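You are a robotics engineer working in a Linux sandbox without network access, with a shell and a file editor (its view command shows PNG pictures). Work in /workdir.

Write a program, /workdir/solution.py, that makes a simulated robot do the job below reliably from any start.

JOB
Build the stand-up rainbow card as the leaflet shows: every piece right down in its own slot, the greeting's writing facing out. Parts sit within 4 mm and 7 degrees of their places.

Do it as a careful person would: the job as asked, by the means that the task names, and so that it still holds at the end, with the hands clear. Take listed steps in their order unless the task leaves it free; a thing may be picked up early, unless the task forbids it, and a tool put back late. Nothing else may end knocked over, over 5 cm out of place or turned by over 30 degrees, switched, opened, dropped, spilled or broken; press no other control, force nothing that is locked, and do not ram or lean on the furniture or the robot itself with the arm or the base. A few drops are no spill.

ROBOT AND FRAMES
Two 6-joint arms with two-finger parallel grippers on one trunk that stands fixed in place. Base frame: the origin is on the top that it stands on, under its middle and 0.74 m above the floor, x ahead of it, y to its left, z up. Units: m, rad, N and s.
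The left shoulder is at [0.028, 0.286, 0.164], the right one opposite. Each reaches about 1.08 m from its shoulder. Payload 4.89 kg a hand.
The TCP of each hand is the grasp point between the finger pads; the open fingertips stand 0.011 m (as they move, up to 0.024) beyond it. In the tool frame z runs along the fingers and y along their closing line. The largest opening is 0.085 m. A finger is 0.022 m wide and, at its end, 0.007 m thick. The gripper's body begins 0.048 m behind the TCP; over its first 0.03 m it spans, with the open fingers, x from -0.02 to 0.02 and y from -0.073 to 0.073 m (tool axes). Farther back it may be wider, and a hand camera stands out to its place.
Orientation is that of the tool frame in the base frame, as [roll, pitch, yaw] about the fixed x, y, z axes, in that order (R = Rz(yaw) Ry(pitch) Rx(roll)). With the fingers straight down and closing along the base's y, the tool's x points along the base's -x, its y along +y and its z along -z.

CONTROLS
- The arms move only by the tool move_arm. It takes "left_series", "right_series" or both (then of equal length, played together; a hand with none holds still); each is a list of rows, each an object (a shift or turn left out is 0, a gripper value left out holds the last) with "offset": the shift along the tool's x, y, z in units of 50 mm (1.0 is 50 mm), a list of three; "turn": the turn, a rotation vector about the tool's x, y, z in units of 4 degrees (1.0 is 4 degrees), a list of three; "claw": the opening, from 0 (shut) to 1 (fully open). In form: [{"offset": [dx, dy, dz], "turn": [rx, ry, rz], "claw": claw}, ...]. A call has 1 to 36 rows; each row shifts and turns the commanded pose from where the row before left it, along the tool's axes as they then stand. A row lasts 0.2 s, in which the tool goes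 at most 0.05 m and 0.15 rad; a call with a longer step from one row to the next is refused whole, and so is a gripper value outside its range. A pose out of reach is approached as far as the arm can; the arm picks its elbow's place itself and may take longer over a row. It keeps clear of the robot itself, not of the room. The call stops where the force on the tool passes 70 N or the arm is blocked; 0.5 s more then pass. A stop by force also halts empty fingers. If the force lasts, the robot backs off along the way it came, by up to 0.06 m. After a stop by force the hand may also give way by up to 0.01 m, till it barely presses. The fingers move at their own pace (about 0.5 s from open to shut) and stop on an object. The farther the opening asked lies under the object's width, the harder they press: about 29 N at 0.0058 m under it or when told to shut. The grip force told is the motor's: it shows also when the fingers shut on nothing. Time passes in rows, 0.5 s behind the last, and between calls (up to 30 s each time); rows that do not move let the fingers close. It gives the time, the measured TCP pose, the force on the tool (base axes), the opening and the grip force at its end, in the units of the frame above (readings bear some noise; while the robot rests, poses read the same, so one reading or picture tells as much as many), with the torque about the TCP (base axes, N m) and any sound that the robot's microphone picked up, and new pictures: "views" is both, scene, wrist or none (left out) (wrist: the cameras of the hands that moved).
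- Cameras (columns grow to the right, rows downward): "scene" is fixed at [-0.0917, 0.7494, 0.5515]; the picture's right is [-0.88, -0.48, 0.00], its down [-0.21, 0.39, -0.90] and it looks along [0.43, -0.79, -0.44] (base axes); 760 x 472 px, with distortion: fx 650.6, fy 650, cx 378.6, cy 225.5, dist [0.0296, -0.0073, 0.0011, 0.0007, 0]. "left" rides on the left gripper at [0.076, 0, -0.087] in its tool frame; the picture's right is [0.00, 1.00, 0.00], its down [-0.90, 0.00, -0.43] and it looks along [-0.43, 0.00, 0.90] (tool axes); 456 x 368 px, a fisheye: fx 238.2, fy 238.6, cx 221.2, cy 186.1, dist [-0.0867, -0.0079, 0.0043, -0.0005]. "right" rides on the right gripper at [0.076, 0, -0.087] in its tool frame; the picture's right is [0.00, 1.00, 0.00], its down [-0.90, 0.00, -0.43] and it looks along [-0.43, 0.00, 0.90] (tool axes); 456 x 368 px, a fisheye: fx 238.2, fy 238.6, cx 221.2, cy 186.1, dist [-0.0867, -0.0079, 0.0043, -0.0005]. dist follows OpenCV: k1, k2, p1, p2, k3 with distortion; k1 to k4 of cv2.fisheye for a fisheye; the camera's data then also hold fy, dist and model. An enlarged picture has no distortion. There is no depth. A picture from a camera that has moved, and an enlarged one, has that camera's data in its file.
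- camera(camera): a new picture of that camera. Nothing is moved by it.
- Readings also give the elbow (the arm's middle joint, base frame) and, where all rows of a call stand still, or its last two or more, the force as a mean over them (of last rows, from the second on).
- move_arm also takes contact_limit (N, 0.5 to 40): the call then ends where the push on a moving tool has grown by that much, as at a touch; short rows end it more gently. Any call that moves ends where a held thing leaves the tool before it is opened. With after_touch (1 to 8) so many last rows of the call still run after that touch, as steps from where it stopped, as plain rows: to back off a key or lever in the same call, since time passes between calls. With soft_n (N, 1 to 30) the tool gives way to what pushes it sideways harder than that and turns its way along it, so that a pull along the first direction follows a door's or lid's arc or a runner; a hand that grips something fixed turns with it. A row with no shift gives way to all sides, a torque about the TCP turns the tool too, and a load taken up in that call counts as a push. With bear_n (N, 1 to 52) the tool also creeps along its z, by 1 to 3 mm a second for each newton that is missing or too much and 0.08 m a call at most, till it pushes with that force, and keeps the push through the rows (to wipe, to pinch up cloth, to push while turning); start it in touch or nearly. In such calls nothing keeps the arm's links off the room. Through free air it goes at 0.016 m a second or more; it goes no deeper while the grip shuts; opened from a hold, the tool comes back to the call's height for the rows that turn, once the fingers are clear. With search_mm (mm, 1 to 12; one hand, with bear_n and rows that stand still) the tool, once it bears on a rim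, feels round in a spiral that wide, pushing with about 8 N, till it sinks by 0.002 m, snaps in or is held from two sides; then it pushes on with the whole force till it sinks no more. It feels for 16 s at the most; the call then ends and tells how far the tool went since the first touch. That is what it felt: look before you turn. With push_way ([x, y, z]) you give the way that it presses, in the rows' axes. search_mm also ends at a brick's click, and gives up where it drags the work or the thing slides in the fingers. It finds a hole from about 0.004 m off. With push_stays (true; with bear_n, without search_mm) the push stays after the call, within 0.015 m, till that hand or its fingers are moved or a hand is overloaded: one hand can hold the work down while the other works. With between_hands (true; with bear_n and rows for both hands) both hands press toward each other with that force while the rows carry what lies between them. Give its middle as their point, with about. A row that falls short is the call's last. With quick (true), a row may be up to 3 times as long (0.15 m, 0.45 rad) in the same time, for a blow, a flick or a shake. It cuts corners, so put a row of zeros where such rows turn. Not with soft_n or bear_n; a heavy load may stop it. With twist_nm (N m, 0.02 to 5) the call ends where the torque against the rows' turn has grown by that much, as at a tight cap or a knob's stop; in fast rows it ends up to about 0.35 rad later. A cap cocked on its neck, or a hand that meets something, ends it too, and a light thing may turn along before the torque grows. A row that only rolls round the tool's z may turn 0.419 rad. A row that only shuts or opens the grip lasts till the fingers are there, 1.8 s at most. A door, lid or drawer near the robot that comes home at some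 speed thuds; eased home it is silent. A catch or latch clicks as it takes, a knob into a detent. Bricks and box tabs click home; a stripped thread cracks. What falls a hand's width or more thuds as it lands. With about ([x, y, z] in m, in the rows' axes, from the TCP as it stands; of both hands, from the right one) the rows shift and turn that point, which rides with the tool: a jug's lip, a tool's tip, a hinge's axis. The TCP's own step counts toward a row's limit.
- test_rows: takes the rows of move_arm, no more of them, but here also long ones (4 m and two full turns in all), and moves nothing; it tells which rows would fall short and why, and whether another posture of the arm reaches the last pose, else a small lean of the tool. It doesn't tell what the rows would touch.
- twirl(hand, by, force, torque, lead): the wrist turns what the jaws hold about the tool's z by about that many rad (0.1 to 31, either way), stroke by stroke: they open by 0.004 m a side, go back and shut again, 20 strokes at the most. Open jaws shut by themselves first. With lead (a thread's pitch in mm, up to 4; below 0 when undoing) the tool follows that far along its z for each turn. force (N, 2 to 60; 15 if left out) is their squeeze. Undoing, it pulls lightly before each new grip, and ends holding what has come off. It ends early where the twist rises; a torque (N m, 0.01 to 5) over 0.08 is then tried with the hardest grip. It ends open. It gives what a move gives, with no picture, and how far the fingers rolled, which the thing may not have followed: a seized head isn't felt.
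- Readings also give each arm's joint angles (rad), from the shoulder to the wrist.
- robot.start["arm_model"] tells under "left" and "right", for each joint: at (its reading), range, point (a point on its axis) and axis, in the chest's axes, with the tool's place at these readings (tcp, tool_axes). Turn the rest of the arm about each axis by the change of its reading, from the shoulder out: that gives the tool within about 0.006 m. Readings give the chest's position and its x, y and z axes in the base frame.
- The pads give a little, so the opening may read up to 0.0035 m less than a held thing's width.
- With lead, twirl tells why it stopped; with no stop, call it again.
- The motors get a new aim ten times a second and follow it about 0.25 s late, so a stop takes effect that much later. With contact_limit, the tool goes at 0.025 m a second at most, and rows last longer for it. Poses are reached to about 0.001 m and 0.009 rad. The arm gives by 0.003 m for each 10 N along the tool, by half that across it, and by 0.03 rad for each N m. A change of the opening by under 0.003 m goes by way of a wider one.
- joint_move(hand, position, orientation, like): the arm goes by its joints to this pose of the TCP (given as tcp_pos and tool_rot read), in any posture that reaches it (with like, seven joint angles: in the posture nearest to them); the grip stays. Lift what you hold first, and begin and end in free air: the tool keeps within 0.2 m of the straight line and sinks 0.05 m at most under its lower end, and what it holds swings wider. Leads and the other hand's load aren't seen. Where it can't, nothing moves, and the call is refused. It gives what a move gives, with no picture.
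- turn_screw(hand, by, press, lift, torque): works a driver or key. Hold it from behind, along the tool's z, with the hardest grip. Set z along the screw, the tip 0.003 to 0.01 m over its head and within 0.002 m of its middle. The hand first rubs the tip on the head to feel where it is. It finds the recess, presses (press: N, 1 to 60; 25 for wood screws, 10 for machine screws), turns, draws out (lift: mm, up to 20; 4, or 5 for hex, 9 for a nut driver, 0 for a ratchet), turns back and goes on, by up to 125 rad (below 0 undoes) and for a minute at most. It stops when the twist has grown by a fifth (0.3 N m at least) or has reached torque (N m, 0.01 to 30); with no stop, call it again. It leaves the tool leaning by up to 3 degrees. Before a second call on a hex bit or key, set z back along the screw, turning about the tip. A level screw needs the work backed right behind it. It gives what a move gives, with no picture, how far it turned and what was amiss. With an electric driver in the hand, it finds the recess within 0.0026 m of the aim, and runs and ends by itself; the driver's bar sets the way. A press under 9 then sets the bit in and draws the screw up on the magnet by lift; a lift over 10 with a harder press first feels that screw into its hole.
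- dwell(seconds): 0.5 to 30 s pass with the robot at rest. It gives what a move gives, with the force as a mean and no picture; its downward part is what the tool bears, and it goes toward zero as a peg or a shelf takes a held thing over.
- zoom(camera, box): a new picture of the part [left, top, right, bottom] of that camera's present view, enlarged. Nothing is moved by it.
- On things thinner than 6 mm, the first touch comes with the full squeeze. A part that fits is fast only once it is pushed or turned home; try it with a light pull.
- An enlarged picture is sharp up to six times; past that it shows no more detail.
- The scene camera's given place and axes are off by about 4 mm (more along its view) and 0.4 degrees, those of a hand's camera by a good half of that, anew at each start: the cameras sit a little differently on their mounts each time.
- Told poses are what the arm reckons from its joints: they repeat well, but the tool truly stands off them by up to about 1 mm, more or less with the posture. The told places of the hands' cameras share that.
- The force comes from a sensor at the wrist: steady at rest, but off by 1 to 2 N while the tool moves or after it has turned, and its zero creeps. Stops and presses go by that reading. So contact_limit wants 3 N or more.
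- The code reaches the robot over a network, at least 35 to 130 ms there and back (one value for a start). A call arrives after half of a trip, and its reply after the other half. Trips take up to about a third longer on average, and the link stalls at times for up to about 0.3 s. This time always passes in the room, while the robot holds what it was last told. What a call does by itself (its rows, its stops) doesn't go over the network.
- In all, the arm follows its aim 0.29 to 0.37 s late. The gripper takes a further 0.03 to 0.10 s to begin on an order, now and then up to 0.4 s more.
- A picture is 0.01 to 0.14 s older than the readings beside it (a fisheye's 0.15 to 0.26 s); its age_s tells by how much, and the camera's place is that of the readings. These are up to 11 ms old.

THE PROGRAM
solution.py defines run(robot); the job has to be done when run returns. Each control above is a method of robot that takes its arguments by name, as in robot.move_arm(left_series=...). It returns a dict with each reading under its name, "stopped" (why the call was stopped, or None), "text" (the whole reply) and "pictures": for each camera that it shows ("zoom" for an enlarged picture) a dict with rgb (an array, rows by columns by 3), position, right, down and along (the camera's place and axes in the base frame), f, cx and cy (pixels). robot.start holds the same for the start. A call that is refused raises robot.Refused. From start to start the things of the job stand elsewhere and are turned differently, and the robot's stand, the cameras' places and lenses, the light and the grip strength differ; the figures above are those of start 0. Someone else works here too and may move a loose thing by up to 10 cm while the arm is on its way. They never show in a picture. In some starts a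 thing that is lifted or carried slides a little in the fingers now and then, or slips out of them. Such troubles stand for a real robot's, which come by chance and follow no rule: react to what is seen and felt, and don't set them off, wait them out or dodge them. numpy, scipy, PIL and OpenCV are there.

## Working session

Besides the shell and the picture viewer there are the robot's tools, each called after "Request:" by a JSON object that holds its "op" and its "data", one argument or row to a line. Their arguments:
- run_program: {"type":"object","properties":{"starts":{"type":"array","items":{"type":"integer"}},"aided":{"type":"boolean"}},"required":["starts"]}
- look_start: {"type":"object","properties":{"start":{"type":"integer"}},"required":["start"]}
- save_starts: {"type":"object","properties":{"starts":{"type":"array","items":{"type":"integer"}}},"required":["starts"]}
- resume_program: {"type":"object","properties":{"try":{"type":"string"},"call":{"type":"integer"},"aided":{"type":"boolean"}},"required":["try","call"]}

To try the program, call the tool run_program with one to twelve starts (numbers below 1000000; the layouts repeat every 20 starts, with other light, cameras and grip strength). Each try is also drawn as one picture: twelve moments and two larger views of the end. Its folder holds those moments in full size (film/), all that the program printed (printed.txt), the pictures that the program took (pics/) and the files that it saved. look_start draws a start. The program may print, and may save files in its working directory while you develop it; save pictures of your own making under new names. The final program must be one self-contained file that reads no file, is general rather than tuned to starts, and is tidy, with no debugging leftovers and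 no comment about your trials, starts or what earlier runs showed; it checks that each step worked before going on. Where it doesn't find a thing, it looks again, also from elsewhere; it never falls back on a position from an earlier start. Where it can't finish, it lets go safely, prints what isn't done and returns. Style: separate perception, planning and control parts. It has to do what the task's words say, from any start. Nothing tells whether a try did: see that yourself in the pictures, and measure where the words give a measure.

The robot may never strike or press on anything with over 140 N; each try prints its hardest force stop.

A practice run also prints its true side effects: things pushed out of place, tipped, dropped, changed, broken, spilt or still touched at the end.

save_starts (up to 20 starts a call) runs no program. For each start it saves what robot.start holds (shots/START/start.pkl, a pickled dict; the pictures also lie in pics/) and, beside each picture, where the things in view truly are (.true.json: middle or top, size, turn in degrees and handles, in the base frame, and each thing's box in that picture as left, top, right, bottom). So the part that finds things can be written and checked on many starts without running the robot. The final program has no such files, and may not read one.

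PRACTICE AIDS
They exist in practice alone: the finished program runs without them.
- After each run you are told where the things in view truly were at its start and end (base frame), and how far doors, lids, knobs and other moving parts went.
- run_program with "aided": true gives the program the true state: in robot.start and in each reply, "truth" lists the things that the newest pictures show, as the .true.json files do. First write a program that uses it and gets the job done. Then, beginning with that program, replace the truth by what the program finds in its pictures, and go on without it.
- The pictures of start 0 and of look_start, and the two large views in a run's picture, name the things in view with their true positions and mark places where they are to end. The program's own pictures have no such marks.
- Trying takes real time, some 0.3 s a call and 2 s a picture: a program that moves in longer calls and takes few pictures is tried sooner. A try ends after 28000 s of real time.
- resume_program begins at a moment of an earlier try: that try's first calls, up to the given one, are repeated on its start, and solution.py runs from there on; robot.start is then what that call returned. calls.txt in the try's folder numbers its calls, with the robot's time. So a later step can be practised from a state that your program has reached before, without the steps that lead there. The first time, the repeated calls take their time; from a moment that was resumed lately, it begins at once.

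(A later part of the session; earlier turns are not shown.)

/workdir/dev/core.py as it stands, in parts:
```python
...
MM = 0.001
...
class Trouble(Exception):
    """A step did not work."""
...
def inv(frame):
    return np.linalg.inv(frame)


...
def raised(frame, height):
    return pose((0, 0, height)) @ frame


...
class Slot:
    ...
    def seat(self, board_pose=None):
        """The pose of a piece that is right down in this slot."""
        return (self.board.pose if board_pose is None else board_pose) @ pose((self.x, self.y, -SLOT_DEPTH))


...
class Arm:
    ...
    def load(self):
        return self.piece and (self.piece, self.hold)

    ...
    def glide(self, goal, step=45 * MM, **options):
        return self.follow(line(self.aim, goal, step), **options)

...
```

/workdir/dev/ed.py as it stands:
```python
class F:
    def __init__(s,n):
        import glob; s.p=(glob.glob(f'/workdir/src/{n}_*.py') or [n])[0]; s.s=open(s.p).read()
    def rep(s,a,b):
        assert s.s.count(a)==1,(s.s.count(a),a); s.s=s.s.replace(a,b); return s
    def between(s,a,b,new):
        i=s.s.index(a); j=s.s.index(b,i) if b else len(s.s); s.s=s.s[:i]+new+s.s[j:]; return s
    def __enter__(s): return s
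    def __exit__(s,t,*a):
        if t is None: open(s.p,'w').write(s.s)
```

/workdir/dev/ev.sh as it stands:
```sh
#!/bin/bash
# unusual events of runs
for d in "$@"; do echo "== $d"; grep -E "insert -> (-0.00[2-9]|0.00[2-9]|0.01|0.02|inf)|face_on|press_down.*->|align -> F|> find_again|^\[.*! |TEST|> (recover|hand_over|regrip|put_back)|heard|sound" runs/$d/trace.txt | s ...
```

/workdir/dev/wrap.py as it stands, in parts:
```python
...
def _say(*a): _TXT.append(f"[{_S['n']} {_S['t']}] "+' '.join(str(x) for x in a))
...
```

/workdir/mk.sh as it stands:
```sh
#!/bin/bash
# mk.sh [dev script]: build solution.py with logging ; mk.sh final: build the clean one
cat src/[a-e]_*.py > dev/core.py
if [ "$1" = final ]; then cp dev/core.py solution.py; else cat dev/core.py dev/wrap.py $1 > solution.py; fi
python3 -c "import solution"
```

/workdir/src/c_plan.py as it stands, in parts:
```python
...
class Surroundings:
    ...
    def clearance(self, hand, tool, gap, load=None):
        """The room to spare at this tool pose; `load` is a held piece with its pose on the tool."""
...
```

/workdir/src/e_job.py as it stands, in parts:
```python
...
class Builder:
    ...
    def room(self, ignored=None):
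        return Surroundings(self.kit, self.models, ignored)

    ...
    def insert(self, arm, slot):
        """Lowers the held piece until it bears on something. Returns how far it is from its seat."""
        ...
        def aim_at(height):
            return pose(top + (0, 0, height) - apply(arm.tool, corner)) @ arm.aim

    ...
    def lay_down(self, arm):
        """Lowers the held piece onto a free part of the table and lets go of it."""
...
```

Request:
{"op": "run_program", "data": {
  "starts": [15,9,17,20,22,26,25,35],
  "aided": true
}}

```text
start 15: the program ran to its end; ended at 819 s after 532 calls; force stops 0; side effects: none; picture: runs/020_start15/film.png
truly, at the start (base frame, m): slotted card base middle [0.148, 0.212, 0.01], turned -136.0 degrees; greeting banner middle [0.255, -0.045, 0.024], turned -90.0 degrees; paper cloud middle [0.307, 0.002, 0.03], turned -90.0 degrees; paper cloud middle [0.307, -0.092, 0.03], turned -90.0 degrees; purple rainbow arch middle [0.238, 0.46, 0.034], turned -90.0 degrees; blue rainbow arch middle [0.272, 0.46, 0.04], turned -90.0 degrees; green rainbow arch middle [0.306, 0.46, 0.046], turned -90.0 degrees; yellow rainbow arch middle [0.34, 0.46, 0.052], turned -90.0 degrees; orange rainbow arch middle [0.374, 0.46, 0.058], turned -90.0 degrees; red rainbow arch middle [0.408, 0.46, 0.064], turned -90.0 degrees; pink paper balloon middle [0.364, -0.003, 0.071], turned -90.0 degrees; teal paper balloon middle [0.363, -0.087, 0.083], turned -90.0 degrees; purple paper balloon middle [0.422, -0.085, 0.086], turned -90.0 degrees; paper sun middle [0.422, -0.005, 0.083], turned -90.0 degrees; sky panel middle [0.441, 0.46, 0.09], turned -90.0 degrees; rainbow card leaflet middle [0.584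, 0.191, 0.133], turned -88.0 degrees
truly, at the end (base frame, m): slotted card base middle [0.14, 0.219, 0.01], turned -135.0 degrees; greeting banner middle [0.096, 0.264, 0.024], turned -135.0 degrees; paper cloud middle [0.155, 0.303, 0.03], turned -135.0 degrees; paper cloud middle [0.057, 0.206, 0.03], turned -135.0 degrees; purple rainbow arch middle [0.116, 0.244, 0.034], turned -135.0 degrees; blue rainbow arch middle [0.125, 0.235, 0.04], turned -135.0 degrees; green rainbow arch middle [0.134, 0.226, 0.046], turned -135.0 degrees; yellow rainbow arch middle [0.143, 0.216, 0.052], turned -135.0 degrees; orange rainbow arch middle [0.153, 0.207, 0.058], turned -135.0 degrees; red rainbow arch middle [0.162, 0.197, 0.064], turned -135.0 degrees; pink paper balloon middle [0.112, 0.13, 0.071], turned -135.0 degrees; teal paper balloon middle [0.136, 0.152, 0.083], turned -136.0 degrees; purple paper balloon middle [0.178, 0.193, 0.086], turned -135.0 degrees; paper sun middle [0.22, 0.235, 0.083], turned -135.0 degrees; sky panel middle [0.183, 0.177, 0.09], turned -135.0 degrees; rainbow card leaflet middle [0.584, 0.191, 0.133], turned -88.0 degrees
The red arch: it is not right down.
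The card is built.

start 9: the program ran to its end; ended at 708 s after 394 calls; force stops 0; side effects: none; picture: runs/020_start9/film.png
truly, at the start (base frame, m): slotted card base middle [0.372, -0.032, 0.01], turned 95.0 degrees; greeting banner middle [0.269, -0.258, 0.024], turned -87.0 degrees; paper cloud middle [0.318, -0.208, 0.03], turned -87.0 degrees; paper cloud middle [0.324, -0.302, 0.03], turned -87.0 degrees; purple rainbow arch middle [0.239, 0.217, 0.034], turned -82.0 degrees; blue rainbow arch middle [0.272, 0.221, 0.04], turned -82.0 degrees; green rainbow arch middle [0.306, 0.226, 0.046], turned -82.0 degrees; yellow rainbow arch middle [0.34, 0.231, 0.052], turned -82.0 degrees; orange rainbow arch middle [0.373, 0.236, 0.058], turned -82.0 degrees; red rainbow arch middle [0.407, 0.241, 0.064], turned -82.0 degrees; pink paper balloon middle [0.375, -0.21, 0.071], turned -87.0 degrees; teal paper balloon middle [0.379, -0.294, 0.083], turned -87.0 degrees; purple paper balloon middle [0.439, -0.288, 0.086], turned -87.0 degrees; paper sun middle [0.434, -0.208, 0.083], turned -87.0 degrees; sky panel middle [0.439, 0.246, 0.09], turned -82.0 degrees; rainbow card leaflet middle [0.607, -0.015, 0.133], turned -89.0 degrees
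truly, at the end (base frame, m): slotted card base middle [0.382, -0.031, 0.01], turned 94.0 degrees; greeting banner middle [0.445, -0.027, 0.024], turned 94.0 degrees; paper cloud middle [0.436, -0.097, 0.03], turned 94.0 degrees; paper cloud middle [0.426, 0.041, 0.03], turned 94.0 degrees; purple rainbow arch middle [0.417, -0.029, 0.034], turned 94.0 degrees; blue rainbow arch middle [0.404, -0.03, 0.04], turned 94.0 degrees; green rainbow arch middle [0.391, -0.031, 0.046], turned 94.0 degrees; yellow rainbow arch middle [0.378, -0.032, 0.052], turned 94.0 degrees; orange rainbow arch middle [0.366, -0.033, 0.058], turned 94.0 degrees; red rainbow arch middle [0.351, -0.034, 0.064], turned 94.0 degrees; pink paper balloon middle [0.332, 0.049, 0.071], turned 94.0 degrees; teal paper balloon middle [0.335, 0.016, 0.083], turned 94.0 degrees; purple paper balloon middle [0.338, -0.042, 0.086], turned 94.0 degrees; paper sun middle [0.342, -0.102, 0.083], turned 94.0 degrees; sky panel middle [0.322, -0.035, 0.09], turned 94.0 degrees; narrow drying rack middle [0.354, -0.253, 0.01], turned -87.0 degrees
The card is built.

start 17: the program ran to its end; ended at 829 s after 454 calls; force stops 0; side effects: none; picture: runs/020_start17/film.png
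truly, at the start (base frame, m): slotted card base middle [0.204, -0.005, 0.01], turned 81.0 degrees; greeting banner middle [0.26, -0.252, 0.024], turned -90.0 degrees; paper cloud middle [0.312, -0.205, 0.03], turned -90.0 degrees; paper cloud middle [0.312, -0.299, 0.03], turned -90.0 degrees; purple rainbow arch middle [0.238, 0.263, 0.034], turned -87.0 degrees; blue rainbow arch middle [0.272, 0.265, 0.04], turned -87.0 degrees; green rainbow arch middle [0.306, 0.267, 0.046], turned -87.0 degrees; yellow rainbow arch middle [0.34, 0.268, 0.052], turned -87.0 degrees; orange rainbow arch middle [0.374, 0.27, 0.058], turned -87.0 degrees; red rainbow arch middle [0.408, 0.272, 0.064], turned -87.0 degrees; pink paper balloon middle [0.368, -0.21, 0.071], turned -90.0 degrees; teal paper balloon middle [0.367, -0.294, 0.083], turned -90.0 degrees; purple paper balloon middle [0.427, -0.292, 0.086], turned -90.0 degrees; paper sun middle [0.427, -0.212, 0.083], turned -90.0 degrees; sky panel middle [0.44, 0.274, 0.09], turned -87.0 degrees; rainbow card leaflet middle [0.589, -0.055, 0.133], turned -86.0 degrees
truly, at the end (base frame, m): slotted card base middle [0.214, -0.006, 0.01], turned 81.0 degrees; greeting banner middle [0.276, -0.016, 0.024], turned 81.0 degrees; paper cloud middle [0.251, -0.082, 0.03], turned 81.0 degrees; paper cloud middle [0.274, 0.054, 0.03], turned 81.0 degrees; purple rainbow arch middle [0.249, -0.011, 0.034], turned 81.0 degrees; blue rainbow arch middle [0.236, -0.009, 0.04], turned 81.0 degrees; green rainbow arch middle [0.223, -0.008, 0.046], turned 81.0 degrees; yellow rainbow arch middle [0.21, -0.005, 0.052], turned 81.0 degrees; orange rainbow arch middle [0.197, -0.003, 0.058], turned 81.0 degrees; red rainbow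 arch middle [0.183, -0.001, 0.064], turned 81.0 degrees; pink paper balloon middle [0.184, 0.084, 0.071], turned 81.0 degrees; teal paper balloon middle [0.177, 0.051, 0.083], turned 81.0 degrees; purple paper balloon middle [0.17, -0.007, 0.086], turned 81.0 degrees; paper sun middle [0.16, -0.066, 0.083], turned 81.0 degrees; sky panel middle [0.156, 0.003, 0.09], turned 81.0 degrees; wide drying rack middle [0.34, 0.268, 0.01], turned -87.0 degrees
The card is built.

start 20: the program ran to its end; ended at 697 s after 411 calls; force stops 0; side effects: none; picture: runs/020_start20/film.png
truly, at the start (base frame, m): slotted card base middle [0.238, -0.045, 0.01], turned 6.0 degrees; greeting banner middle [0.262, -0.277, 0.024], turned -84.0 degrees; paper cloud middle [0.309, -0.225, 0.03], turned -84.0 degrees; paper cloud middle [0.319, -0.319, 0.03], turned -84.0 degrees; purple rainbow arch middle [0.238, 0.267, 0.034], turned -87.0 degrees; blue rainbow arch middle [0.272, 0.269, 0.04], turned -87.0 degrees; green rainbow arch middle [0.306, 0.271, 0.046], turned -87.0 degrees; yellow rainbow arch middle [0.34, 0.272, 0.052], turned -87.0 degrees; orange rainbow arch middle [0.374, 0.274, 0.058], turned -87.0 degrees; red rainbow arch middle [0.408, 0.276, 0.064], turned -87.0 degrees; pink paper balloon middle [0.366, -0.224, 0.071], turned -84.0 degrees; teal paper balloon middle [0.373, -0.308, 0.083], turned -84.0 degrees; purple paper balloon middle [0.433, -0.3, 0.086], turned -84.0 degrees; paper sun middle [0.424, -0.22, 0.083], turned -84.0 degrees; sky panel middle [0.44, 0.278, 0.09], turned -87.0 degrees; rainbow card leaflet middle [0.605, -0.018, 0.133], turned -93.0 degrees
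truly, at the end (base frame, m): slotted card base middle [0.239, -0.057, 0.01], turned 5.0 degrees; greeting banner middle [0.245, -0.119, 0.024], turned 5.0 degrees; paper cloud middle [0.176, -0.112, 0.03], turned 5.0 degrees; paper cloud middle [0.313, -0.099, 0.03], turned 5.0 degrees; purple rainbow arch middle [0.243, -0.091, 0.034], turned 5.0 degrees; blue rainbow arch middle [0.242, -0.078, 0.04], turned 5.0 degrees; green rainbow arch middle [0.24, -0.065, 0.046], turned 5.0 degrees; yellow rainbow arch middle [0.239, -0.052, 0.052], turned 5.0 degrees; orange rainbow arch middle [0.238, -0.041, 0.058], turned 5.0 degrees; red rainbow arch middle [0.237, -0.025, 0.064], turned 5.0 degrees; pink paper balloon middle [0.318, -0.004, 0.071], turned 5.0 degrees; teal paper balloon middle [0.285, -0.007, 0.083], turned 6.0 degrees; purple paper balloon middle [0.227, -0.012, 0.086], turned 5.0 degrees; paper sun middle [0.167, -0.018, 0.083], turned 6.0 degrees; sky panel middle [0.234, 0.003, 0.09], turned 5.0 degrees; narrow drying rack middle [0.347, -0.269, 0.01], turned -84.0 degrees
The card is built.

start 22: the program ran to its end; ended at 747 s after 415 calls; force stops 0; side effects: none; picture: runs/020_start22/film.png
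truly, at the start (base frame, m): slotted card base middle [0.212, 0.085, 0.01], turned 4.0 degrees; greeting banner middle [0.263, -0.202, 0.024], turned -91.0 degrees; paper cloud middle [0.316, -0.156, 0.03], turned -91.0 degrees; paper cloud middle [0.315, -0.25, 0.03], turned -91.0 degrees; purple rainbow arch middle [0.238, 0.31, 0.034], turned -90.0 degrees; blue rainbow arch middle [0.272, 0.31, 0.04], turned -90.0 degrees; green rainbow arch middle [0.306, 0.31, 0.046], turned -90.0 degrees; yellow rainbow arch middle [0.34, 0.31, 0.052], turned -90.0 degrees; orange rainbow arch middle [0.374, 0.31, 0.058], turned -90.0 degrees; red rainbow arch middle [0.408, 0.31, 0.064], turned -90.0 degrees; pink paper balloon middle [0.372, -0.161, 0.071], turned -91.0 degrees; teal paper balloon middle [0.37, -0.245, 0.083], turned -91.0 degrees; purple paper balloon middle [0.43, -0.244, 0.086], turned -91.0 degrees; paper sun middle [0.431, -0.164, 0.083], turned -91.0 degrees; sky panel middle [0.441, 0.31, 0.09], turned -90.0 degrees; rainbow card leaflet middle [0.594, 0.098, 0.133], turned -88.0 degrees
truly, at the end (base frame, m): slotted card base middle [0.212, 0.073, 0.01], turned 3.0 degrees; greeting banner middle [0.216, 0.01, 0.024], turned 3.0 degrees; paper cloud middle [0.146, 0.02, 0.03], turned 3.0 degrees; paper cloud middle [0.284, 0.028, 0.03], turned 3.0 degrees; purple rainbow arch middle [0.214, 0.038, 0.034], turned 3.0 degrees; blue rainbow arch middle [0.213, 0.051, 0.04], turned 3.0 degrees; green rainbow arch middle [0.212, 0.064, 0.046], turned 3.0 degrees; yellow rainbow arch middle [0.212, 0.077, 0.052], turned 3.0 degrees; orange rainbow arch middle [0.211, 0.089, 0.058], turned 3.0 degrees; red rainbow arch middle [0.21, 0.104,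 0.064], turned 3.0 degrees; pink paper balloon middle [0.292, 0.123, 0.071], turned 3.0 degrees; teal paper balloon middle [0.259, 0.121, 0.083], turned 4.0 degrees; purple paper balloon middle [0.201, 0.116, 0.086], turned 3.0 degrees; paper sun middle [0.141, 0.114, 0.083], turned 3.0 degrees; sky panel middle [0.208, 0.133, 0.09], turned 3.0 degrees; wide drying rack middle [0.34, 0.31, 0.01], turned -90.0 degrees
The card is built.

start 26: the program ran to its end; ended at 887 s after 520 calls; force stops 0; side effects: none; picture: runs/020_start26/film.png
truly, at the start (base frame, m): slotted card base middle [0.303, 0.061, 0.01], turned -34.0 degrees; greeting banner middle [0.256, -0.185, 0.024], turned -93.0 degrees; paper cloud middle [0.31, -0.141, 0.03], turned -93.0 degrees; paper cloud middle [0.305, -0.235, 0.03], turned -93.0 degrees; purple rainbow arch middle [0.245, 0.367, 0.034], turned -96.0 degrees; blue rainbow arch middle [0.279, 0.364, 0.04], turned -96.0 degrees; green rainbow arch middle [0.313, 0.36, 0.046], turned -96.0 degrees; yellow rainbow arch middle [0.347, 0.357, 0.052], turned -96.0 degrees; orange rainbow arch middle [0.38, 0.353, 0.058], turned -96.0 degrees; red rainbow arch middle [0.414, 0.35, 0.064], turned -96.0 degrees; pink paper balloon middle [0.366, -0.148, 0.071], turned -93.0 degrees; teal paper balloon middle [0.361, -0.232, 0.083], turned -93.0 degrees; purple paper balloon middle [0.421, -0.232, 0.086], turned -93.0 degrees; paper sun middle [0.425, -0.153, 0.083], turned -93.0 degrees; sky panel middle [0.447, 0.347, 0.09], turned -96.0 degrees; rainbow card leaflet middle [0.601, 0.049, 0.133], turned -93.0 degrees
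truly, at the end (base frame, m): slotted card base middle [0.297, 0.05, 0.01], turned -35.0 degrees; greeting banner middle [0.261, -0.001, 0.024], turned -35.0 degrees; paper cloud middle [0.212, 0.049, 0.03], turned -35.0 degrees; paper cloud middle [0.325, -0.029, 0.03], turned -35.0 degrees; purple rainbow arch middle [0.277, 0.021, 0.034], turned -35.0 degrees; blue rainbow arch middle [0.284, 0.032, 0.04], turned -35.0 degrees; green rainbow arch middle [0.291, 0.043, 0.046], turned -35.0 degrees; yellow rainbow arch middle [0.299, 0.053, 0.052], turned -35.0 degrees; orange rainbow arch middle [0.306, 0.063, 0.058], turned -35.0 degrees; red rainbow arch middle [0.314, 0.076, 0.064], turned -35.0 degrees; pink paper balloon middle [0.389, 0.039, 0.071], turned -35.0 degrees; teal paper balloon middle [0.363, 0.058, 0.083], turned -35.0 degrees; purple paper balloon middle [0.315, 0.092, 0.086], turned -34.0 degrees; paper sun middle [0.266, 0.126, 0.083], turned -35.0 degrees; sky panel middle [0.331, 0.1, 0.09], turned -35.0 degrees; wide drying rack middle [0.347, 0.357, 0.01], turned -96.0 degrees
The pink balloon: it slipped out of the fingers.
The card is built.

start 25: the program ran to its end; ended at 705 s after 401 calls; force stops 0; side effects: none; picture: runs/020_start25/film.png
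truly, at the start (base frame, m): slotted card base middle [0.189, 0.075, 0.01], turned 39.0 degrees; greeting banner middle [0.26, -0.18, 0.024], turned -90.0 degrees; paper cloud middle [0.312, -0.134, 0.03], turned -90.0 degrees; paper cloud middle [0.312, -0.228, 0.03], turned -90.0 degrees; purple rainbow arch middle [0.243, 0.365, 0.034], turned -95.0 degrees; blue rainbow arch middle [0.277, 0.362, 0.04], turned -95.0 degrees; green rainbow arch middle [0.311, 0.359, 0.046], turned -95.0 degrees; yellow rainbow arch middle [0.345, 0.356, 0.052], turned -95.0 degrees; orange rainbow arch middle [0.378, 0.353, 0.058], turned -95.0 degrees; red rainbow arch middle [0.412, 0.349, 0.064], turned -95.0 degrees; pink paper balloon middle [0.369, -0.139, 0.071], turned -90.0 degrees; teal paper balloon middle [0.367, -0.223, 0.083], turned -90.0 degrees; purple paper balloon middle [0.427, -0.221, 0.086], turned -90.0 degrees; paper sun middle [0.427, -0.141, 0.083], turned -90.0 degrees; sky panel middle [0.445, 0.346, 0.09], turned -95.0 degrees; rainbow card leaflet middle [0.588, 0.032, 0.133], turned -89.0 degrees
truly, at the end (base frame, m): slotted card base middle [0.197, 0.065, 0.01], turned 38.0 degrees; greeting banner middle [0.236, 0.016, 0.024], turned 38.0 degrees; paper cloud middle [0.173, -0.016, 0.03], turned 38.0 degrees; paper cloud middle [0.282, 0.069, 0.03], turned 38.0 degrees; purple rainbow arch middle [0.219, 0.038, 0.034], turned 38.0 degrees; blue rainbow arch middle [0.211, 0.048, 0.04], turned 38.0 degrees; green rainbow arch middle [0.203, 0.058, 0.046], turned 38.0 degrees; yellow rainbow arch middle [0.195, 0.068, 0.052], turned 38.0 degrees; orange rainbow arch middle [0.187, 0.079, 0.058], turned 38.0 degrees; red rainbow arch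 middle [0.178, 0.09, 0.064], turned 38.0 degrees; pink paper balloon middle [0.235, 0.152, 0.071], turned 38.0 degrees; teal paper balloon middle [0.209, 0.132, 0.083], turned 38.0 degrees; purple paper balloon middle [0.163, 0.096, 0.086], turned 38.0 degrees; paper sun middle [0.115, 0.06, 0.083], turned 38.0 degrees; sky panel middle [0.161, 0.112, 0.09], turned 38.0 degrees; wide drying rack middle [0.345, 0.356, 0.01], turned -95.0 degrees
The card is built.

start 35: the program ran to its end; ended at 831 s after 548 calls; force stops 0; side effects: none; picture: runs/020_start35/film.png
truly, at the start (base frame, m): slotted card base middle [0.148, 0.212, 0.01], turned -136.0 degrees; greeting banner middle [0.255, -0.045, 0.024], turned -90.0 degrees; paper cloud middle [0.307, 0.002, 0.03], turned -90.0 degrees; paper cloud middle [0.307, -0.092, 0.03], turned -90.0 degrees; purple rainbow arch middle [0.238, 0.46, 0.034], turned -90.0 degrees; blue rainbow arch middle [0.272, 0.46, 0.04], turned -90.0 degrees; green rainbow arch middle [0.306, 0.46, 0.046], turned -90.0 degrees; yellow rainbow arch middle [0.34, 0.46, 0.052], turned -90.0 degrees; orange rainbow arch middle [0.374, 0.46, 0.058], turned -90.0 degrees; red rainbow arch middle [0.408, 0.46, 0.064], turned -90.0 degrees; pink paper balloon middle [0.364, -0.003, 0.071], turned -90.0 degrees; teal paper balloon middle [0.363, -0.087, 0.083], turned -90.0 degrees; purple paper balloon middle [0.422, -0.085, 0.086], turned -90.0 degrees; paper sun middle [0.422, -0.005, 0.083], turned -90.0 degrees; sky panel middle [0.441, 0.46, 0.09], turned -90.0 degrees; narrow drying rack middle [0.34, -0.045, 0.01], turned -90.0 degrees
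truly, at the end (base frame, m): slotted card base middle [0.14, 0.221, 0.01], turned -135.0 degrees; greeting banner middle [0.095, 0.266, 0.024], turned -135.0 degrees; paper cloud middle [0.155, 0.304, 0.03], turned -135.0 degrees; paper cloud middle [0.057, 0.207, 0.03], turned -135.0 degrees; purple rainbow arch middle [0.116, 0.246, 0.034], turned -135.0 degrees; blue rainbow arch middle [0.125, 0.237, 0.04], turned -135.0 degrees; green rainbow arch middle [0.134, 0.227, 0.046], turned -135.0 degrees; yellow rainbow arch middle [0.143, 0.218, 0.052], turned -135.0 degrees; orange rainbow arch middle [0.152, 0.209, 0.058], turned -135.0 degrees; red rainbow arch middle [0.162, 0.199, 0.064], turned -135.0 degrees; pink paper balloon middle [0.113, 0.131, 0.071], turned -135.0 degrees; teal paper balloon middle [0.136, 0.154, 0.083], turned -135.0 degrees; purple paper balloon middle [0.177, 0.194, 0.086], turned -135.0 degrees; paper sun middle [0.22, 0.237, 0.083], turned -135.0 degrees; sky panel middle [0.181, 0.179, 0.09], turned -135.0 degrees; rainbow card leaflet middle [0.584, 0.191, 0.133], turned -88.0 degrees
The red arch: it is not right down.
The card is built.
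```

View /workdir/runs/020_start22/film.png

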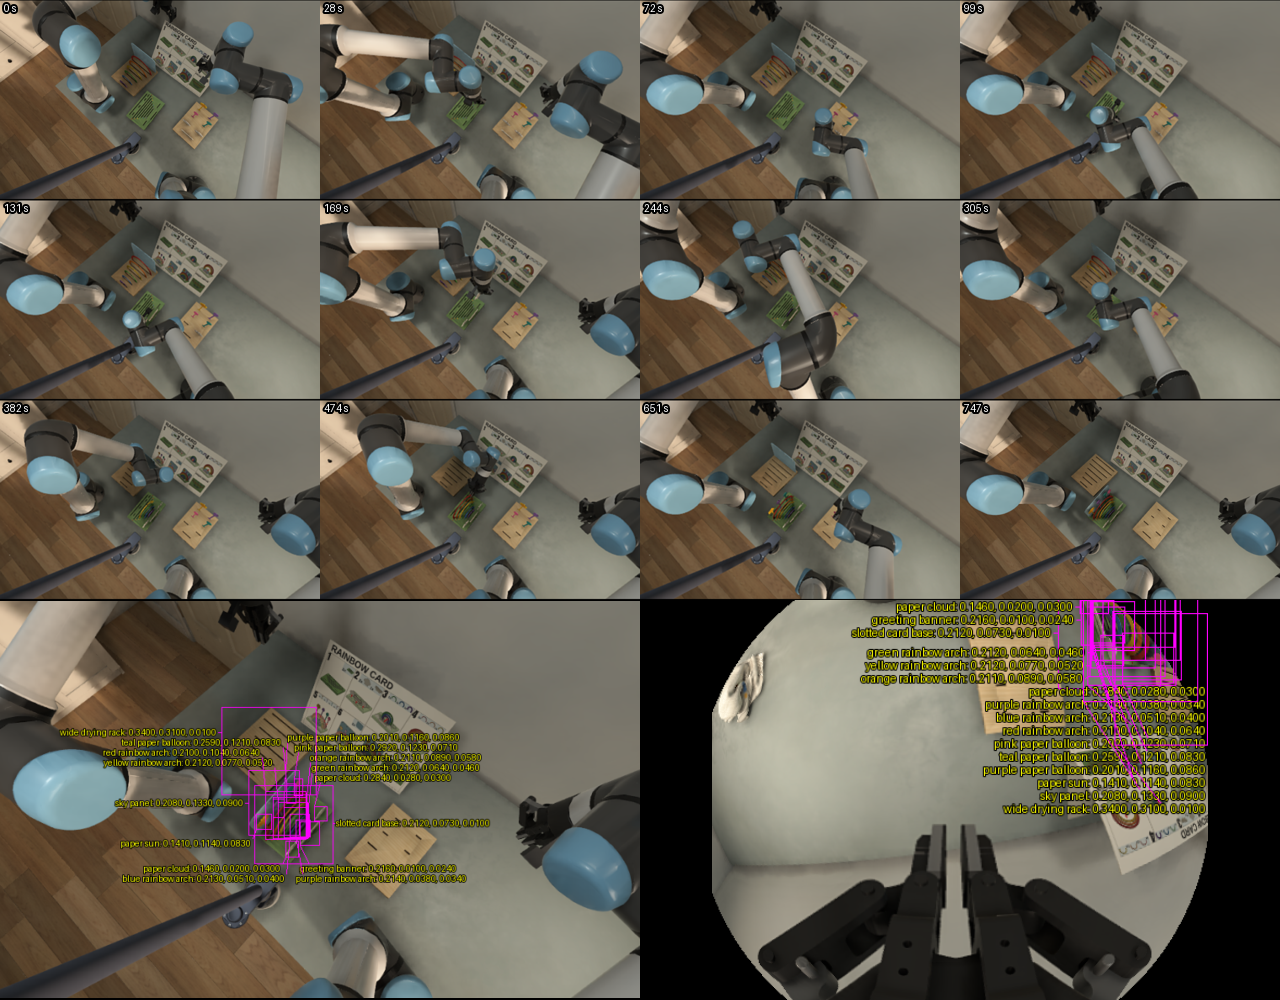

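```bash
cd /workdir; dev/ev.sh 020_start{15,35,26} | sed -E 's/\[[0-9]+\] T[lr]:[^;]*;//g'; grep -B16 -A1 "not right down" runs/020_start15/trace.txt | grep -v fit_board | cut -c1-150 | head -24; grep choose_grip runs/020_start15/trace.txt | cut -c1-100; grep fit_loose runs/020_start26/trace.txt; python3 -c "
import json,glob
print(json.dumps(json.load(open(glob.glob('shots/2/pics/*scene.true.json')[0])))[:900])"
```

```text
== 020_start15
[237] > hand_over left;[252] face_on [ 0.14 0. 2.47 -0. -15.58 0. ] 0.9751;[324] > hand_over left;[340] face_on [ 0.58 -0. 1.11 0. -4.93 -0. ] 0.9892;[398] ! press_down Trouble('it is not right down');[398] ! let_go Trouble('it is not right down');[398] ! place Trouble('it is not right down');
== 020_start35
[155] insert -> 0.0108;[245] > hand_over left;[260] face_on [-1.91 -0. 0.02 -0. 2.48 0. ] 0.8672;[329] > hand_over left;[346] face_on [-1.05 0. 1.14 -0. 0.65 -0. ] 0.9202;[404] ! press_down Trouble('it is not right down');[404] ! let_go Trouble('it is not right down');[404] ! place Trouble('it is not right down');
== 020_start26
[225] insert -> 0.0120;[231] insert -> 0.0112;[238] face_on [ 4.88 0. -0.9 -0. -53.26 -0. ] 0.9744;[301] insert -> 0.0115;[306] insert -> 0.0109;[313] face_on [-1.32 0. 0.37 -0. 11.52 0. ] 0.9076;[323] insert -> 0.0143;[355] align -> False;[361] face_on [-0.07 -0. -8.44 -0. -1.28 -0. ] 0.9801;[436] ! place Trouble('it slipped out of the fingers');
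[387 584.6]    move l 6 6 [233.6 264.7  66.9] F [-0.13, -0.04, 0.11] gap 0.0026 23.7 
[388 586.3]    move l 5 10 [233.6 264.7  65. ] F [0.12, -0.05, 0.92] gap 0.0026 23.6 
[388 586.3]   insert -> -0.0005 cpu 0.0
[388 586.3] > let_go  left card base -0.0005
[389 587.5]    move l 3  [233.7 264.6  64.1] F [-0.22, 0.12, 0.23] gap 0.0079 0.6 
[390 590.6]    move l 12  [233.6 264.7 163.8] F [-0.12, -0.14, -0.47] gap 0.0079 0.1 
[391 590.6] > press_down  left red arch
[392 593.1]    move l 8  [165.4 202.1 167.6] F [0.03, -0.11, -0.52] gap 0.0 23.1 
[393 596.0]    move l 11 6 [166.3 201.9 154.5] F [-0.16, -0.3, 0.28] gap 0.0 23.3 
[394 599.5]    move l 14 6 [166.3 201.9 154.5] F [-0.05, 0.08, 0.11] gap 0.0 23.4 
[395 601.0]    move l 4  [165.4 201.9 166.8] F [-0.17, 0.16, -0.34] gap 0.0 23.1 
[396 603.6]    move l 10 14 [165.4 202.9 155.8] F [0.0, -0.12, 0.58] gap 0.0 23.3 
[397 607.3]    move l 15 14 [165.4 202.9 155.8] F [-0.06, 0.01, -0.08] gap 0.0 23.6 
[398 608.8]    move l 4  [165.4 202.  167.2] F [-0.23, 0.02, -0.48] gap 0.0 23.1 
[398 608.8] ! press_down Trouble('it is not right down')
[398 608.8] ! let_go Trouble('it is not right down')
[398 608.8] ! place Trouble('it is not right down')
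[398 608.8] > press_again  red arch
[50 77.5]   choose_grip greeting banner -> (Grip(right x0 side1.0 lean-0 w3), True) cpu 0.7
[92 124.7]   choose_grip left cloud -> (Grip(right x-21 side1.0 lean-4 w3), True) cpu 0.3
[116 163.8]   choose_grip right cloud -> (Grip(right x-17 side-1.0 lean21 w3), True) cpu 0.3
[141 210.5]   choose_grip purple arch -> (Grip(right x10 side1.0 lean15 w3), True) cpu 0.4
[164 248.6]   choose_grip blue arch -> (Grip(right x13 side1.0 lean15 w3), True) cpu 0.3
[186 281.8]   choose_grip green arch -> (Grip(right x16 side1.0 lean15 w3), True) cpu 0.3
[229 322.3]   choose_grip yellow arch -> (Grip(left x0 side1.0 lean-0 w3), False) cpu 4.8
[316 437.3]   choose_grip orange arch -> (Grip(left x87 side1.0 lean33 w3), False) cpu 2.4
[370 552.0]   choose_grip red arch -> (Grip(left x-99 side1.0 lean-40 w3), True) cpu 0.6
[411 628.9]   choose_grip sun -> (Grip(right x0 side1.0 lean-0 w3), True) cpu 0.3
[436 668.7]   choose_grip purple balloon -> (Grip(right x0 side1.0 lean-0 w3), True) cpu 0.4
[458 702.8]   choose_grip teal balloon -> (Grip(right x0 side1.0 lean-0 w3), True) cpu 0.4
[480 736.3]   choose_grip pink balloon -> (Grip(right x5 side1.0 lean3 w3), True) cpu 0.2
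[505 775.9]   choose_grip sky panel -> (Grip(left x21 side1.0 lean-0 w3), True) cpu 0.5
[451 771.9]   fit_loose pink balloon -> ([ 324.66   95.35   57.07  227.18 -252.83 -667.43], 0.1283) cpu 1.7
[460 789.1]   fit_loose pink balloon -> ([ 366.09 -148.76    4.85   -1.67    6.16 1568.74], 0.4113) cpu 1.8
{"time_s": 0.0, "things": [{"name": "slotted card base", "centre": [0.212, 0.085, 0.01], "size": [0.21, 0.145, 0.019], "yaw": 4.0, "tilt": 0, "foot_top_z": [0.0, 0.019], "box": [375, 243, 485, 331]}, {"name": "greeting banner", "centre": [0.263, -0.202, 0.024], "size": [0.088, 0.003, 0.039], "yaw": -91.0, "tilt": 0, "foot_top_z": [0.004, 0.043], "box": [464, 161, 479, 195]}, {"name": "paper cloud", "centre": [0.316, -0.156, 0.03], "size": [0.06, 0.003, 0.051], "yaw": -91.0, "tilt": 0, "foot_top_z": [0.004, 0.055], "box": [432, 172, 443, 196]}, {"name": "paper cloud", "centre": [0.315, -0.25, 0.03], "size": [0.06, 0.003, 0.051], "yaw": -91.0, "tilt": 0, "foot_top_z": [0.004, 0.055], "box": [447, 149, 457, 171]}, {"name": "purple rainbow arch", "centre": [0.238, 0.31, 0.034], "size": [0.064, 0.003, 0.059], "yaw": -90.0, "tilt": 0, "foot_top_z": [0.004, 0.063], "box": [374, 355, 395, 407]},
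```

```bash
cd /workdir; ls dev/ | tr '\n' ' '; ls runs | cut -d_ -f1 | uniq -c | tr '\n' ' '; grep -h "^RELEASE_GAP" runs/*/solution.py | uniq -c; grep -l "claw" dev/*.py; grep -o "fan(0, 27, outer - [0-9]*)" runs/0*/solution.py | awk -F: '{print $2}' | uniq -c; cat dev/mv.py; python3 dev/mv.py 20:22 20:9 20:15
```

```text
basic.py core.py d1.py d2.py ed.py edge.py ev.sh fb.py geo.py lg.py mv.py plan_test.py sheet.py t1.py t2.py t3.py t4.py t5.py t6.py t7.py t8.py t9.py t_ink.py tr.py tr2.py u1.py u10.py u11.py u12.py u2.py u3.py u4.py u5.py u6.py u7.py u8.py u9.py why.py wrap.py       1 003       1 004       1 005       1 006       3 007       1 008       1 009       1 010       1 011       1 012       1 013       2 014       4 015       1 016       1 017      10 018      10 019       8 020      39 RELEASE_GAP = 7 * MM
dev/basic.py
dev/core.py
dev/t8.py
      2 fan(0, 27, outer - 14)
     32 fan(0, 27, outer - 17)
from lg import *
# when do boards move (truth)
for name in sys.argv[1:]:
  r=Run(name);last={};print('==',name)
  for n,l in r.calls.items():
    for t in l[4].get('truth',[]):
        if 'base' in t['name'] or 'rack' in t['name'] or 'leaflet' in t['name']:
            c=np.r_[np.array(t['centre'][:2])*1e3,t['yaw']]
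            if t['name'] in last and np.abs(c-last[t['name']]).max()>1.6: print(n,t['name'][-9:],c-last[t['name']],end='; ');last[t['name']]=c
            last.setdefault(t['name'],c)
  print()
== 20:22
156 card base [ 0. -3.  0.]; 179 card base [ 0. -2.  0.]; 207 card base [ 0. -4.  0.]; 231 card base [ 0. -2.  0.]; 
== 20:9
159 card base [3. 0. 0.]; 183 card base [2. 0. 0.]; 230 card base [3. 1. 0.]; 261 card base [ 2.  0. -1.]; 
== 20:15
183 card base [-3.  2.  0.]; 206 card base [-2.  3.  0.]; 361 card base [-2.  1.  0.]; 
```

```bash
cd /workdir; rm -rf src_020; cp -r src src_020; python3 - <<'E'
import sys; sys.path.insert(0,'dev')
from ed import F
with F('c') as f:
    f.rep("RELEASE_GAP = 7 * MM\n","RELEASE_GAP = 7 * MM\nRELEASE_SWING = 18 * MM\n")
    f.rep("""    def is_free(self""",'''    def release_height(self, hand, tool):
        """How far above this pose the fingers, which spring wide as they let go, miss the neighbours."""
        return next((lift for lift in (0, 3 * MM, 6 * MM)
                     if self.clearance(hand, raised(tool, lift), RELEASE_SWING) > -MM), 0)

    def is_free(self''')
with F('e') as f:
    f.rep('''        """Lowers the held piece until it bears on something. Returns how far it is from its seat."""''',
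          '''        """Lowers the held piece till it bears or the fingers run out of room. Returns the way left."""''')
    f.rep("""        free = arm.force[2]
        for height, step, limit, bearing in ((13.5, 1.5, 4, 1.8), (10, 1, 8, 2.5), (2, 2.5, 6, 2.5),
                                             (-1.5, 1, 10, 1.0), (-3, 1, 10, 1.0)):
""","""        free = arm.force[2]
        stop = self.room().release_height(arm.hand, slot.seat() @ inv(arm.hold))
        ending = [(stop / MM, 2, 6, 2.5)] if stop else [(2, 2.5, 6, 2.5), (-1.5, 1, 10, 1.0), (-3, 1, 10, 1.0)]
        for height, step, limit, bearing in [(13.5, 1.5, 4, 1.8), (10, 1, 8, 2.5)] + ending:
""")
    f.between("            touched = not (arm.glide","            down = touched","""            if arm.glide(aim_at(2 * MM), step=2 * MM, limit=force):
                arm.glide(aim_at(-6 * MM), step=MM, limit=force)
""")
    f.rep("down = touched and","down = arm.stopped and")
    f.rep('raise Trouble("it is not right down")','raise Trouble("it was not felt to be right down")')
E
cat > dev/d3.py <<'E'

# practice set-up: each piece is first laid on the table, so that the search and pick-up get exercised
_pick=Builder.pick;_laid=set()
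def _pick2(s,piece,grip):
    arm=_pick(s,piece,grip);i=s.kit.pieces.index(piece)
    if piece not in _laid and i<13 and (i+int(s.robot.start['pictures']['left']['f']*10))%2==0:
        _laid.add(piece);s.lay_down(arm);raise Trouble('laid')
    return arm
Builder.pick=_pick2
_inst=Builder.install
def _inst2(s,piece):
    try: _inst(s,piece)
    except Trouble as e: _pr('GAVE UP',piece.name)
Builder.install=_inst2
import builtins
_pr=builtins.print
def print(*a): _say('PRINT',*a)
E
./mk.sh dev/d3.py; python3 -c "
import pickle
for k in range(20): print(k,int(pickle.load(open(f'shots/{k}/start.pkl','rb'))['pictures']['left']['f']*10)%2,end='; ')"
```

```text
0 0; 1 0; 2 0; 3 0; 4 0; 5 0; 6 0; 7 0; 8 0; 9 0; 10 0; 11 0; 12 0; 13 0; 14 0; 15 0; 16 0; 17 0; 18 0; 19 0; 
```

```bash
cd /workdir; sed -i "s/int(s.robot.start\['pictures'\]\['left'\]\['f'\]\*10)/int(s.robot.start['right_tcp_pos'][0]*1000)/" dev/d3.py; ./mk.sh dev/d3.py; python3 -c "
import pickle
for k in range(20):
    s=pickle.load(open(f'shots/{k}/start.pkl','rb'));print(k,int(s['right_tcp_pos'][0]*1000)%2,s['pictures']['left']['f'],end='; ')"
```

```text
0 0 238.2; 1 0 238.2; 2 1 238.2; 3 0 238.2; 4 0 238.2; 5 1 238.2; 6 1 238.2; 7 1 238.2; 8 1 238.2; 9 0 238.2; 10 0 238.2; 11 0 238.2; 12 1 238.2; 13 0 238.2; 14 1 238.2; 15 1 238.2; 16 1 238.2; 17 1 238.2; 18 0 238.2; 19 0 238.2; 
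```

Request:
{"op": "run_program", "data": {
  "starts": [0,2,9,16],
  "aided": true
}}

```text
start 0: the program ran to its end; ended at 2237 s after 1307 calls; force stops 0; side effects: none; picture: runs/021_start0/film.png
truly, at the start (base frame, m): slotted card base middle [0.238, -0.044, 0.01], turned 6.0 degrees; greeting banner middle [0.262, -0.277, 0.024], turned -84.0 degrees; paper cloud middle [0.309, -0.225, 0.03], turned -84.0 degrees; paper cloud middle [0.319, -0.319, 0.03], turned -84.0 degrees; purple rainbow arch middle [0.238, 0.267, 0.034], turned -87.0 degrees; blue rainbow arch middle [0.272, 0.269, 0.04], turned -87.0 degrees; green rainbow arch middle [0.306, 0.271, 0.046], turned -87.0 degrees; yellow rainbow arch middle [0.34, 0.273, 0.052], turned -87.0 degrees; orange rainbow arch middle [0.374, 0.275, 0.058], turned -87.0 degrees; red rainbow arch middle [0.408, 0.276, 0.064], turned -87.0 degrees; pink paper balloon middle [0.366, -0.224, 0.071], turned -84.0 degrees; teal paper balloon middle [0.373, -0.308, 0.083], turned -84.0 degrees; purple paper balloon middle [0.433, -0.3, 0.086], turned -84.0 degrees; paper sun middle [0.425, -0.22, 0.083], turned -84.0 degrees; sky panel middle [0.44, 0.278, 0.09], turned -87.0 degrees; rainbow card leaflet middle [0.605, -0.018, 0.133], turned -93.0 degrees
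truly, at the end (base frame, m): slotted card base middle [0.239, -0.047, 0.01], turned 5.0 degrees; greeting banner middle [0.43, 0.1, 0.002], turned -53.0 degrees; paper cloud middle [0.175, -0.102, 0.03], turned 5.0 degrees; paper cloud middle [0.486, 0.017, 0.002], turned -89.0 degrees; purple rainbow arch middle [0.242, -0.081, 0.034], turned 5.0 degrees; blue rainbow arch middle [0.479, 0.091, 0.002], turned -85.0 degrees; green rainbow arch middle [0.24, -0.056, 0.046], turned 5.0 degrees; yellow rainbow arch middle [0.238, -0.042, 0.052], turned 5.0 degrees; orange rainbow arch middle [0.237, -0.029, 0.058], turned 5.0 degrees; red rainbow arch middle [0.458, 0.22, 0.069], turned -87.0 degrees; pink paper balloon middle [0.472, 0.012, 0.013], turned -86.0 degrees; teal paper balloon middle [0.284, 0.003, 0.083], turned 5.0 degrees; purple paper balloon middle [0.226, -0.003, 0.086], turned 5.0 degrees; paper sun middle [0.167, -0.008, 0.083], turned 5.0 degrees; sky panel middle [0.233, 0.013, 0.09], turned 5.0 degrees; narrow drying rack middle [0.347, -0.269, 0.01], turned -84.0 degrees
GAVE UP greeting banner
GAVE UP right cloud
GAVE UP blue arch
GAVE UP red arch
GAVE UP pink balloon

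start 2: the program ran to its end; ended at 2016 s after 1155 calls; force stops 0; side effects: none; picture: runs/021_start2/film.png
truly, at the start (base frame, m): slotted card base middle [0.212, 0.085, 0.01], turned 4.0 degrees; greeting banner middle [0.263, -0.202, 0.024], turned -91.0 degrees; paper cloud middle [0.316, -0.156, 0.03], turned -91.0 degrees; paper cloud middle [0.315, -0.25, 0.03], turned -91.0 degrees; purple rainbow arch middle [0.238, 0.31, 0.034], turned -90.0 degrees; blue rainbow arch middle [0.272, 0.31, 0.04], turned -90.0 degrees; green rainbow arch middle [0.306, 0.31, 0.046], turned -90.0 degrees; yellow rainbow arch middle [0.34, 0.31, 0.052], turned -90.0 degrees; orange rainbow arch middle [0.374, 0.31, 0.058], turned -90.0 degrees; red rainbow arch middle [0.408, 0.31, 0.064], turned -90.0 degrees; pink paper balloon middle [0.372, -0.161, 0.071], turned -91.0 degrees; teal paper balloon middle [0.37, -0.245, 0.083], turned -91.0 degrees; purple paper balloon middle [0.43, -0.244, 0.086], turned -91.0 degrees; paper sun middle [0.431, -0.164, 0.083], turned -91.0 degrees; sky panel middle [0.441, 0.31, 0.09], turned -90.0 degrees; rainbow card leaflet middle [0.594, 0.098, 0.133], turned -88.0 degrees
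truly, at the end (base frame, m): slotted card base middle [0.212, 0.085, 0.01], turned 4.0 degrees; greeting banner middle [0.216, 0.023, 0.024], turned 5.0 degrees; paper cloud middle [0.428, 0.069, 0.001], turned -91.0 degrees; paper cloud middle [0.284, 0.042, 0.03], turned 4.0 degrees; purple rainbow arch middle [0.366, 0.214, 0.021], turned -45.0 degrees; blue rainbow arch middle [0.213, 0.064, 0.04], turned 4.0 degrees; green rainbow arch middle [0.212, 0.076, 0.046], turned 4.0 degrees; yellow rainbow arch middle [0.211, 0.089, 0.052], turned 4.0 degrees; orange rainbow arch middle [0.5, 0.227, 0.002], turned -99.0 degrees; red rainbow arch middle [0.209, 0.117, 0.064], turned 4.0 degrees; pink paper balloon middle [0.29, 0.137, 0.071], turned 5.0 degrees; teal paper balloon middle [0.472, 0.142, 0.002], turned -90.0 degrees; purple paper balloon middle [0.2, 0.13, 0.086], turned 4.0 degrees; paper sun middle [0.14, 0.126, 0.083], turned 4.0 degrees; sky panel middle [0.207, 0.146, 0.09], turned 4.0 degrees; wide drying rack middle [0.34, 0.31, 0.01], turned -90.0 degrees
GAVE UP left cloud
GAVE UP purple arch
GAVE UP orange arch
GAVE UP teal balloon

start 9: the program ran to its end; ended at 3533 s after 1998 calls; force stops 0; side effects: none; picture: runs/021_start9/film.png
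truly, at the start (base frame, m): slotted card base middle [0.372, -0.032, 0.01], turned 95.0 degrees; greeting banner middle [0.269, -0.258, 0.024], turned -87.0 degrees; paper cloud middle [0.318, -0.208, 0.03], turned -87.0 degrees; paper cloud middle [0.324, -0.302, 0.03], turned -87.0 degrees; purple rainbow arch middle [0.239, 0.217, 0.034], turned -82.0 degrees; blue rainbow arch middle [0.272, 0.221, 0.04], turned -82.0 degrees; green rainbow arch middle [0.306, 0.226, 0.046], turned -82.0 degrees; yellow rainbow arch middle [0.34, 0.231, 0.052], turned -82.0 degrees; orange rainbow arch middle [0.373, 0.236, 0.058], turned -82.0 degrees; red rainbow arch middle [0.407, 0.241, 0.064], turned -82.0 degrees; pink paper balloon middle [0.375, -0.21, 0.071], turned -87.0 degrees; teal paper balloon middle [0.379, -0.294, 0.083], turned -87.0 degrees; purple paper balloon middle [0.439, -0.288, 0.086], turned -87.0 degrees; paper sun middle [0.434, -0.208, 0.083], turned -87.0 degrees; sky panel middle [0.439, 0.246, 0.09], turned -82.0 degrees; rainbow card leaflet middle [0.607, -0.015, 0.133], turned -89.0 degrees
truly, at the end (base frame, m): slotted card base middle [0.38, -0.035, 0.01], turned 97.0 degrees; greeting banner middle [0.221, 0.021, 0.002], turned -87.0 degrees; paper cloud middle [0.437, -0.098, 0.03], turned 97.0 degrees; paper cloud middle [0.419, 0.04, 0.03], turned 97.0 degrees; purple rainbow arch middle [0.414, -0.031, 0.034], turned 97.0 degrees; blue rainbow arch middle [0.402, -0.032, 0.04], turned 97.0 degrees; green rainbow arch middle [0.389, -0.034, 0.046], turned 97.0 degrees; yellow rainbow arch middle [0.376, -0.036, 0.052], turned 97.0 degrees; orange rainbow arch middle [0.364, -0.037, 0.058], turned 97.0 degrees; red rainbow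 arch middle [0.248, 0.067, 0.069], turned -82.0 degrees; pink paper balloon middle [0.223, -0.081, 0.002], turned -83.0 degrees; teal paper balloon middle [0.33, 0.009, 0.083], turned 97.0 degrees; purple paper balloon middle [0.291, -0.089, 0.016], turned -82.0 degrees; paper sun middle [0.342, -0.109, 0.083], turned 97.0 degrees; sky panel middle [0.44, 0.245, 0.09], turned -82.0 degrees; narrow drying rack middle [0.354, -0.253, 0.01], turned -87.0 degrees
truly, parts that move: door lever turns from 0 (shut) to 40 (open) degrees: -0 at the start, -0 to -0 on the way, -0 at the end
GAVE UP greeting banner
GAVE UP red arch
GAVE UP purple balloon
GAVE UP pink balloon
GAVE UP sky panel

start 16: the program ran to its end; ended at 4157 s after 2444 calls; force stops 0; side effects: none; picture: runs/021_start16/film.png
truly, at the start (base frame, m): slotted card base middle [0.311, -0.032, 0.01], turned 4.0 degrees; greeting banner middle [0.266, -0.262, 0.024], turned -87.0 degrees; paper cloud middle [0.316, -0.213, 0.03], turned -87.0 degrees; paper cloud middle [0.32, -0.307, 0.03], turned -87.0 degrees; purple rainbow arch middle [0.238, 0.238, 0.034], turned -88.0 degrees; blue rainbow arch middle [0.272, 0.239, 0.04], turned -88.0 degrees; green rainbow arch middle [0.306, 0.24, 0.046], turned -88.0 degrees; yellow rainbow arch middle [0.34, 0.241, 0.052], turned -88.0 degrees; orange rainbow arch middle [0.374, 0.242, 0.058], turned -88.0 degrees; red rainbow arch middle [0.408, 0.243, 0.064], turned -88.0 degrees; pink paper balloon middle [0.373, -0.215, 0.071], turned -87.0 degrees; teal paper balloon middle [0.375, -0.299, 0.083], turned -87.0 degrees; purple paper balloon middle [0.435, -0.294, 0.086], turned -87.0 degrees; paper sun middle [0.431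, -0.214, 0.083], turned -87.0 degrees; sky panel middle [0.441, 0.244, 0.09], turned -88.0 degrees; rainbow card leaflet middle [0.602, 0.074, 0.133], turned -87.0 degrees
truly, at the end (base frame, m): slotted card base middle [0.311, -0.032, 0.01], turned 4.0 degrees; greeting banner middle [0.315, -0.095, 0.024], turned 4.0 degrees; paper cloud middle [0.44, 0.012, 0.002], turned -88.0 degrees; paper cloud middle [0.383, -0.076, 0.03], turned 4.0 degrees; purple rainbow arch middle [0.313, -0.067, 0.034], turned 4.0 degrees; blue rainbow arch middle [0.313, -0.054, 0.04], turned 4.0 degrees; green rainbow arch middle [0.306, 0.24, 0.046], turned -88.0 degrees; yellow rainbow arch middle [0.31, -0.029, 0.052], turned 4.0 degrees; orange rainbow arch middle [0.441, 0.172, 0.014], turned -130.0 degrees; red rainbow arch middle [0.308, -0.003, 0.064], turned 4.0 degrees; pink paper balloon middle [0.39, 0.019, 0.071], turned 4.0 degrees; teal paper balloon middle [0.357, 0.018, 0.083], turned 4.0 degrees; purple paper balloon middle [0.435, -0.294, 0.086], turned -87.0 degrees; paper sun middle [0.364, 0.026, 0.02], turned 103.0 degrees; sky panel middle [0.442, 0.244, 0.09], turned -88.0 degrees; narrow drying rack middle [0.351, -0.258, 0.01], turned -87.0 degrees
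GAVE UP left cloud
GAVE UP green arch
GAVE UP orange arch
GAVE UP sun
GAVE UP purple balloon
GAVE UP sky panel
```

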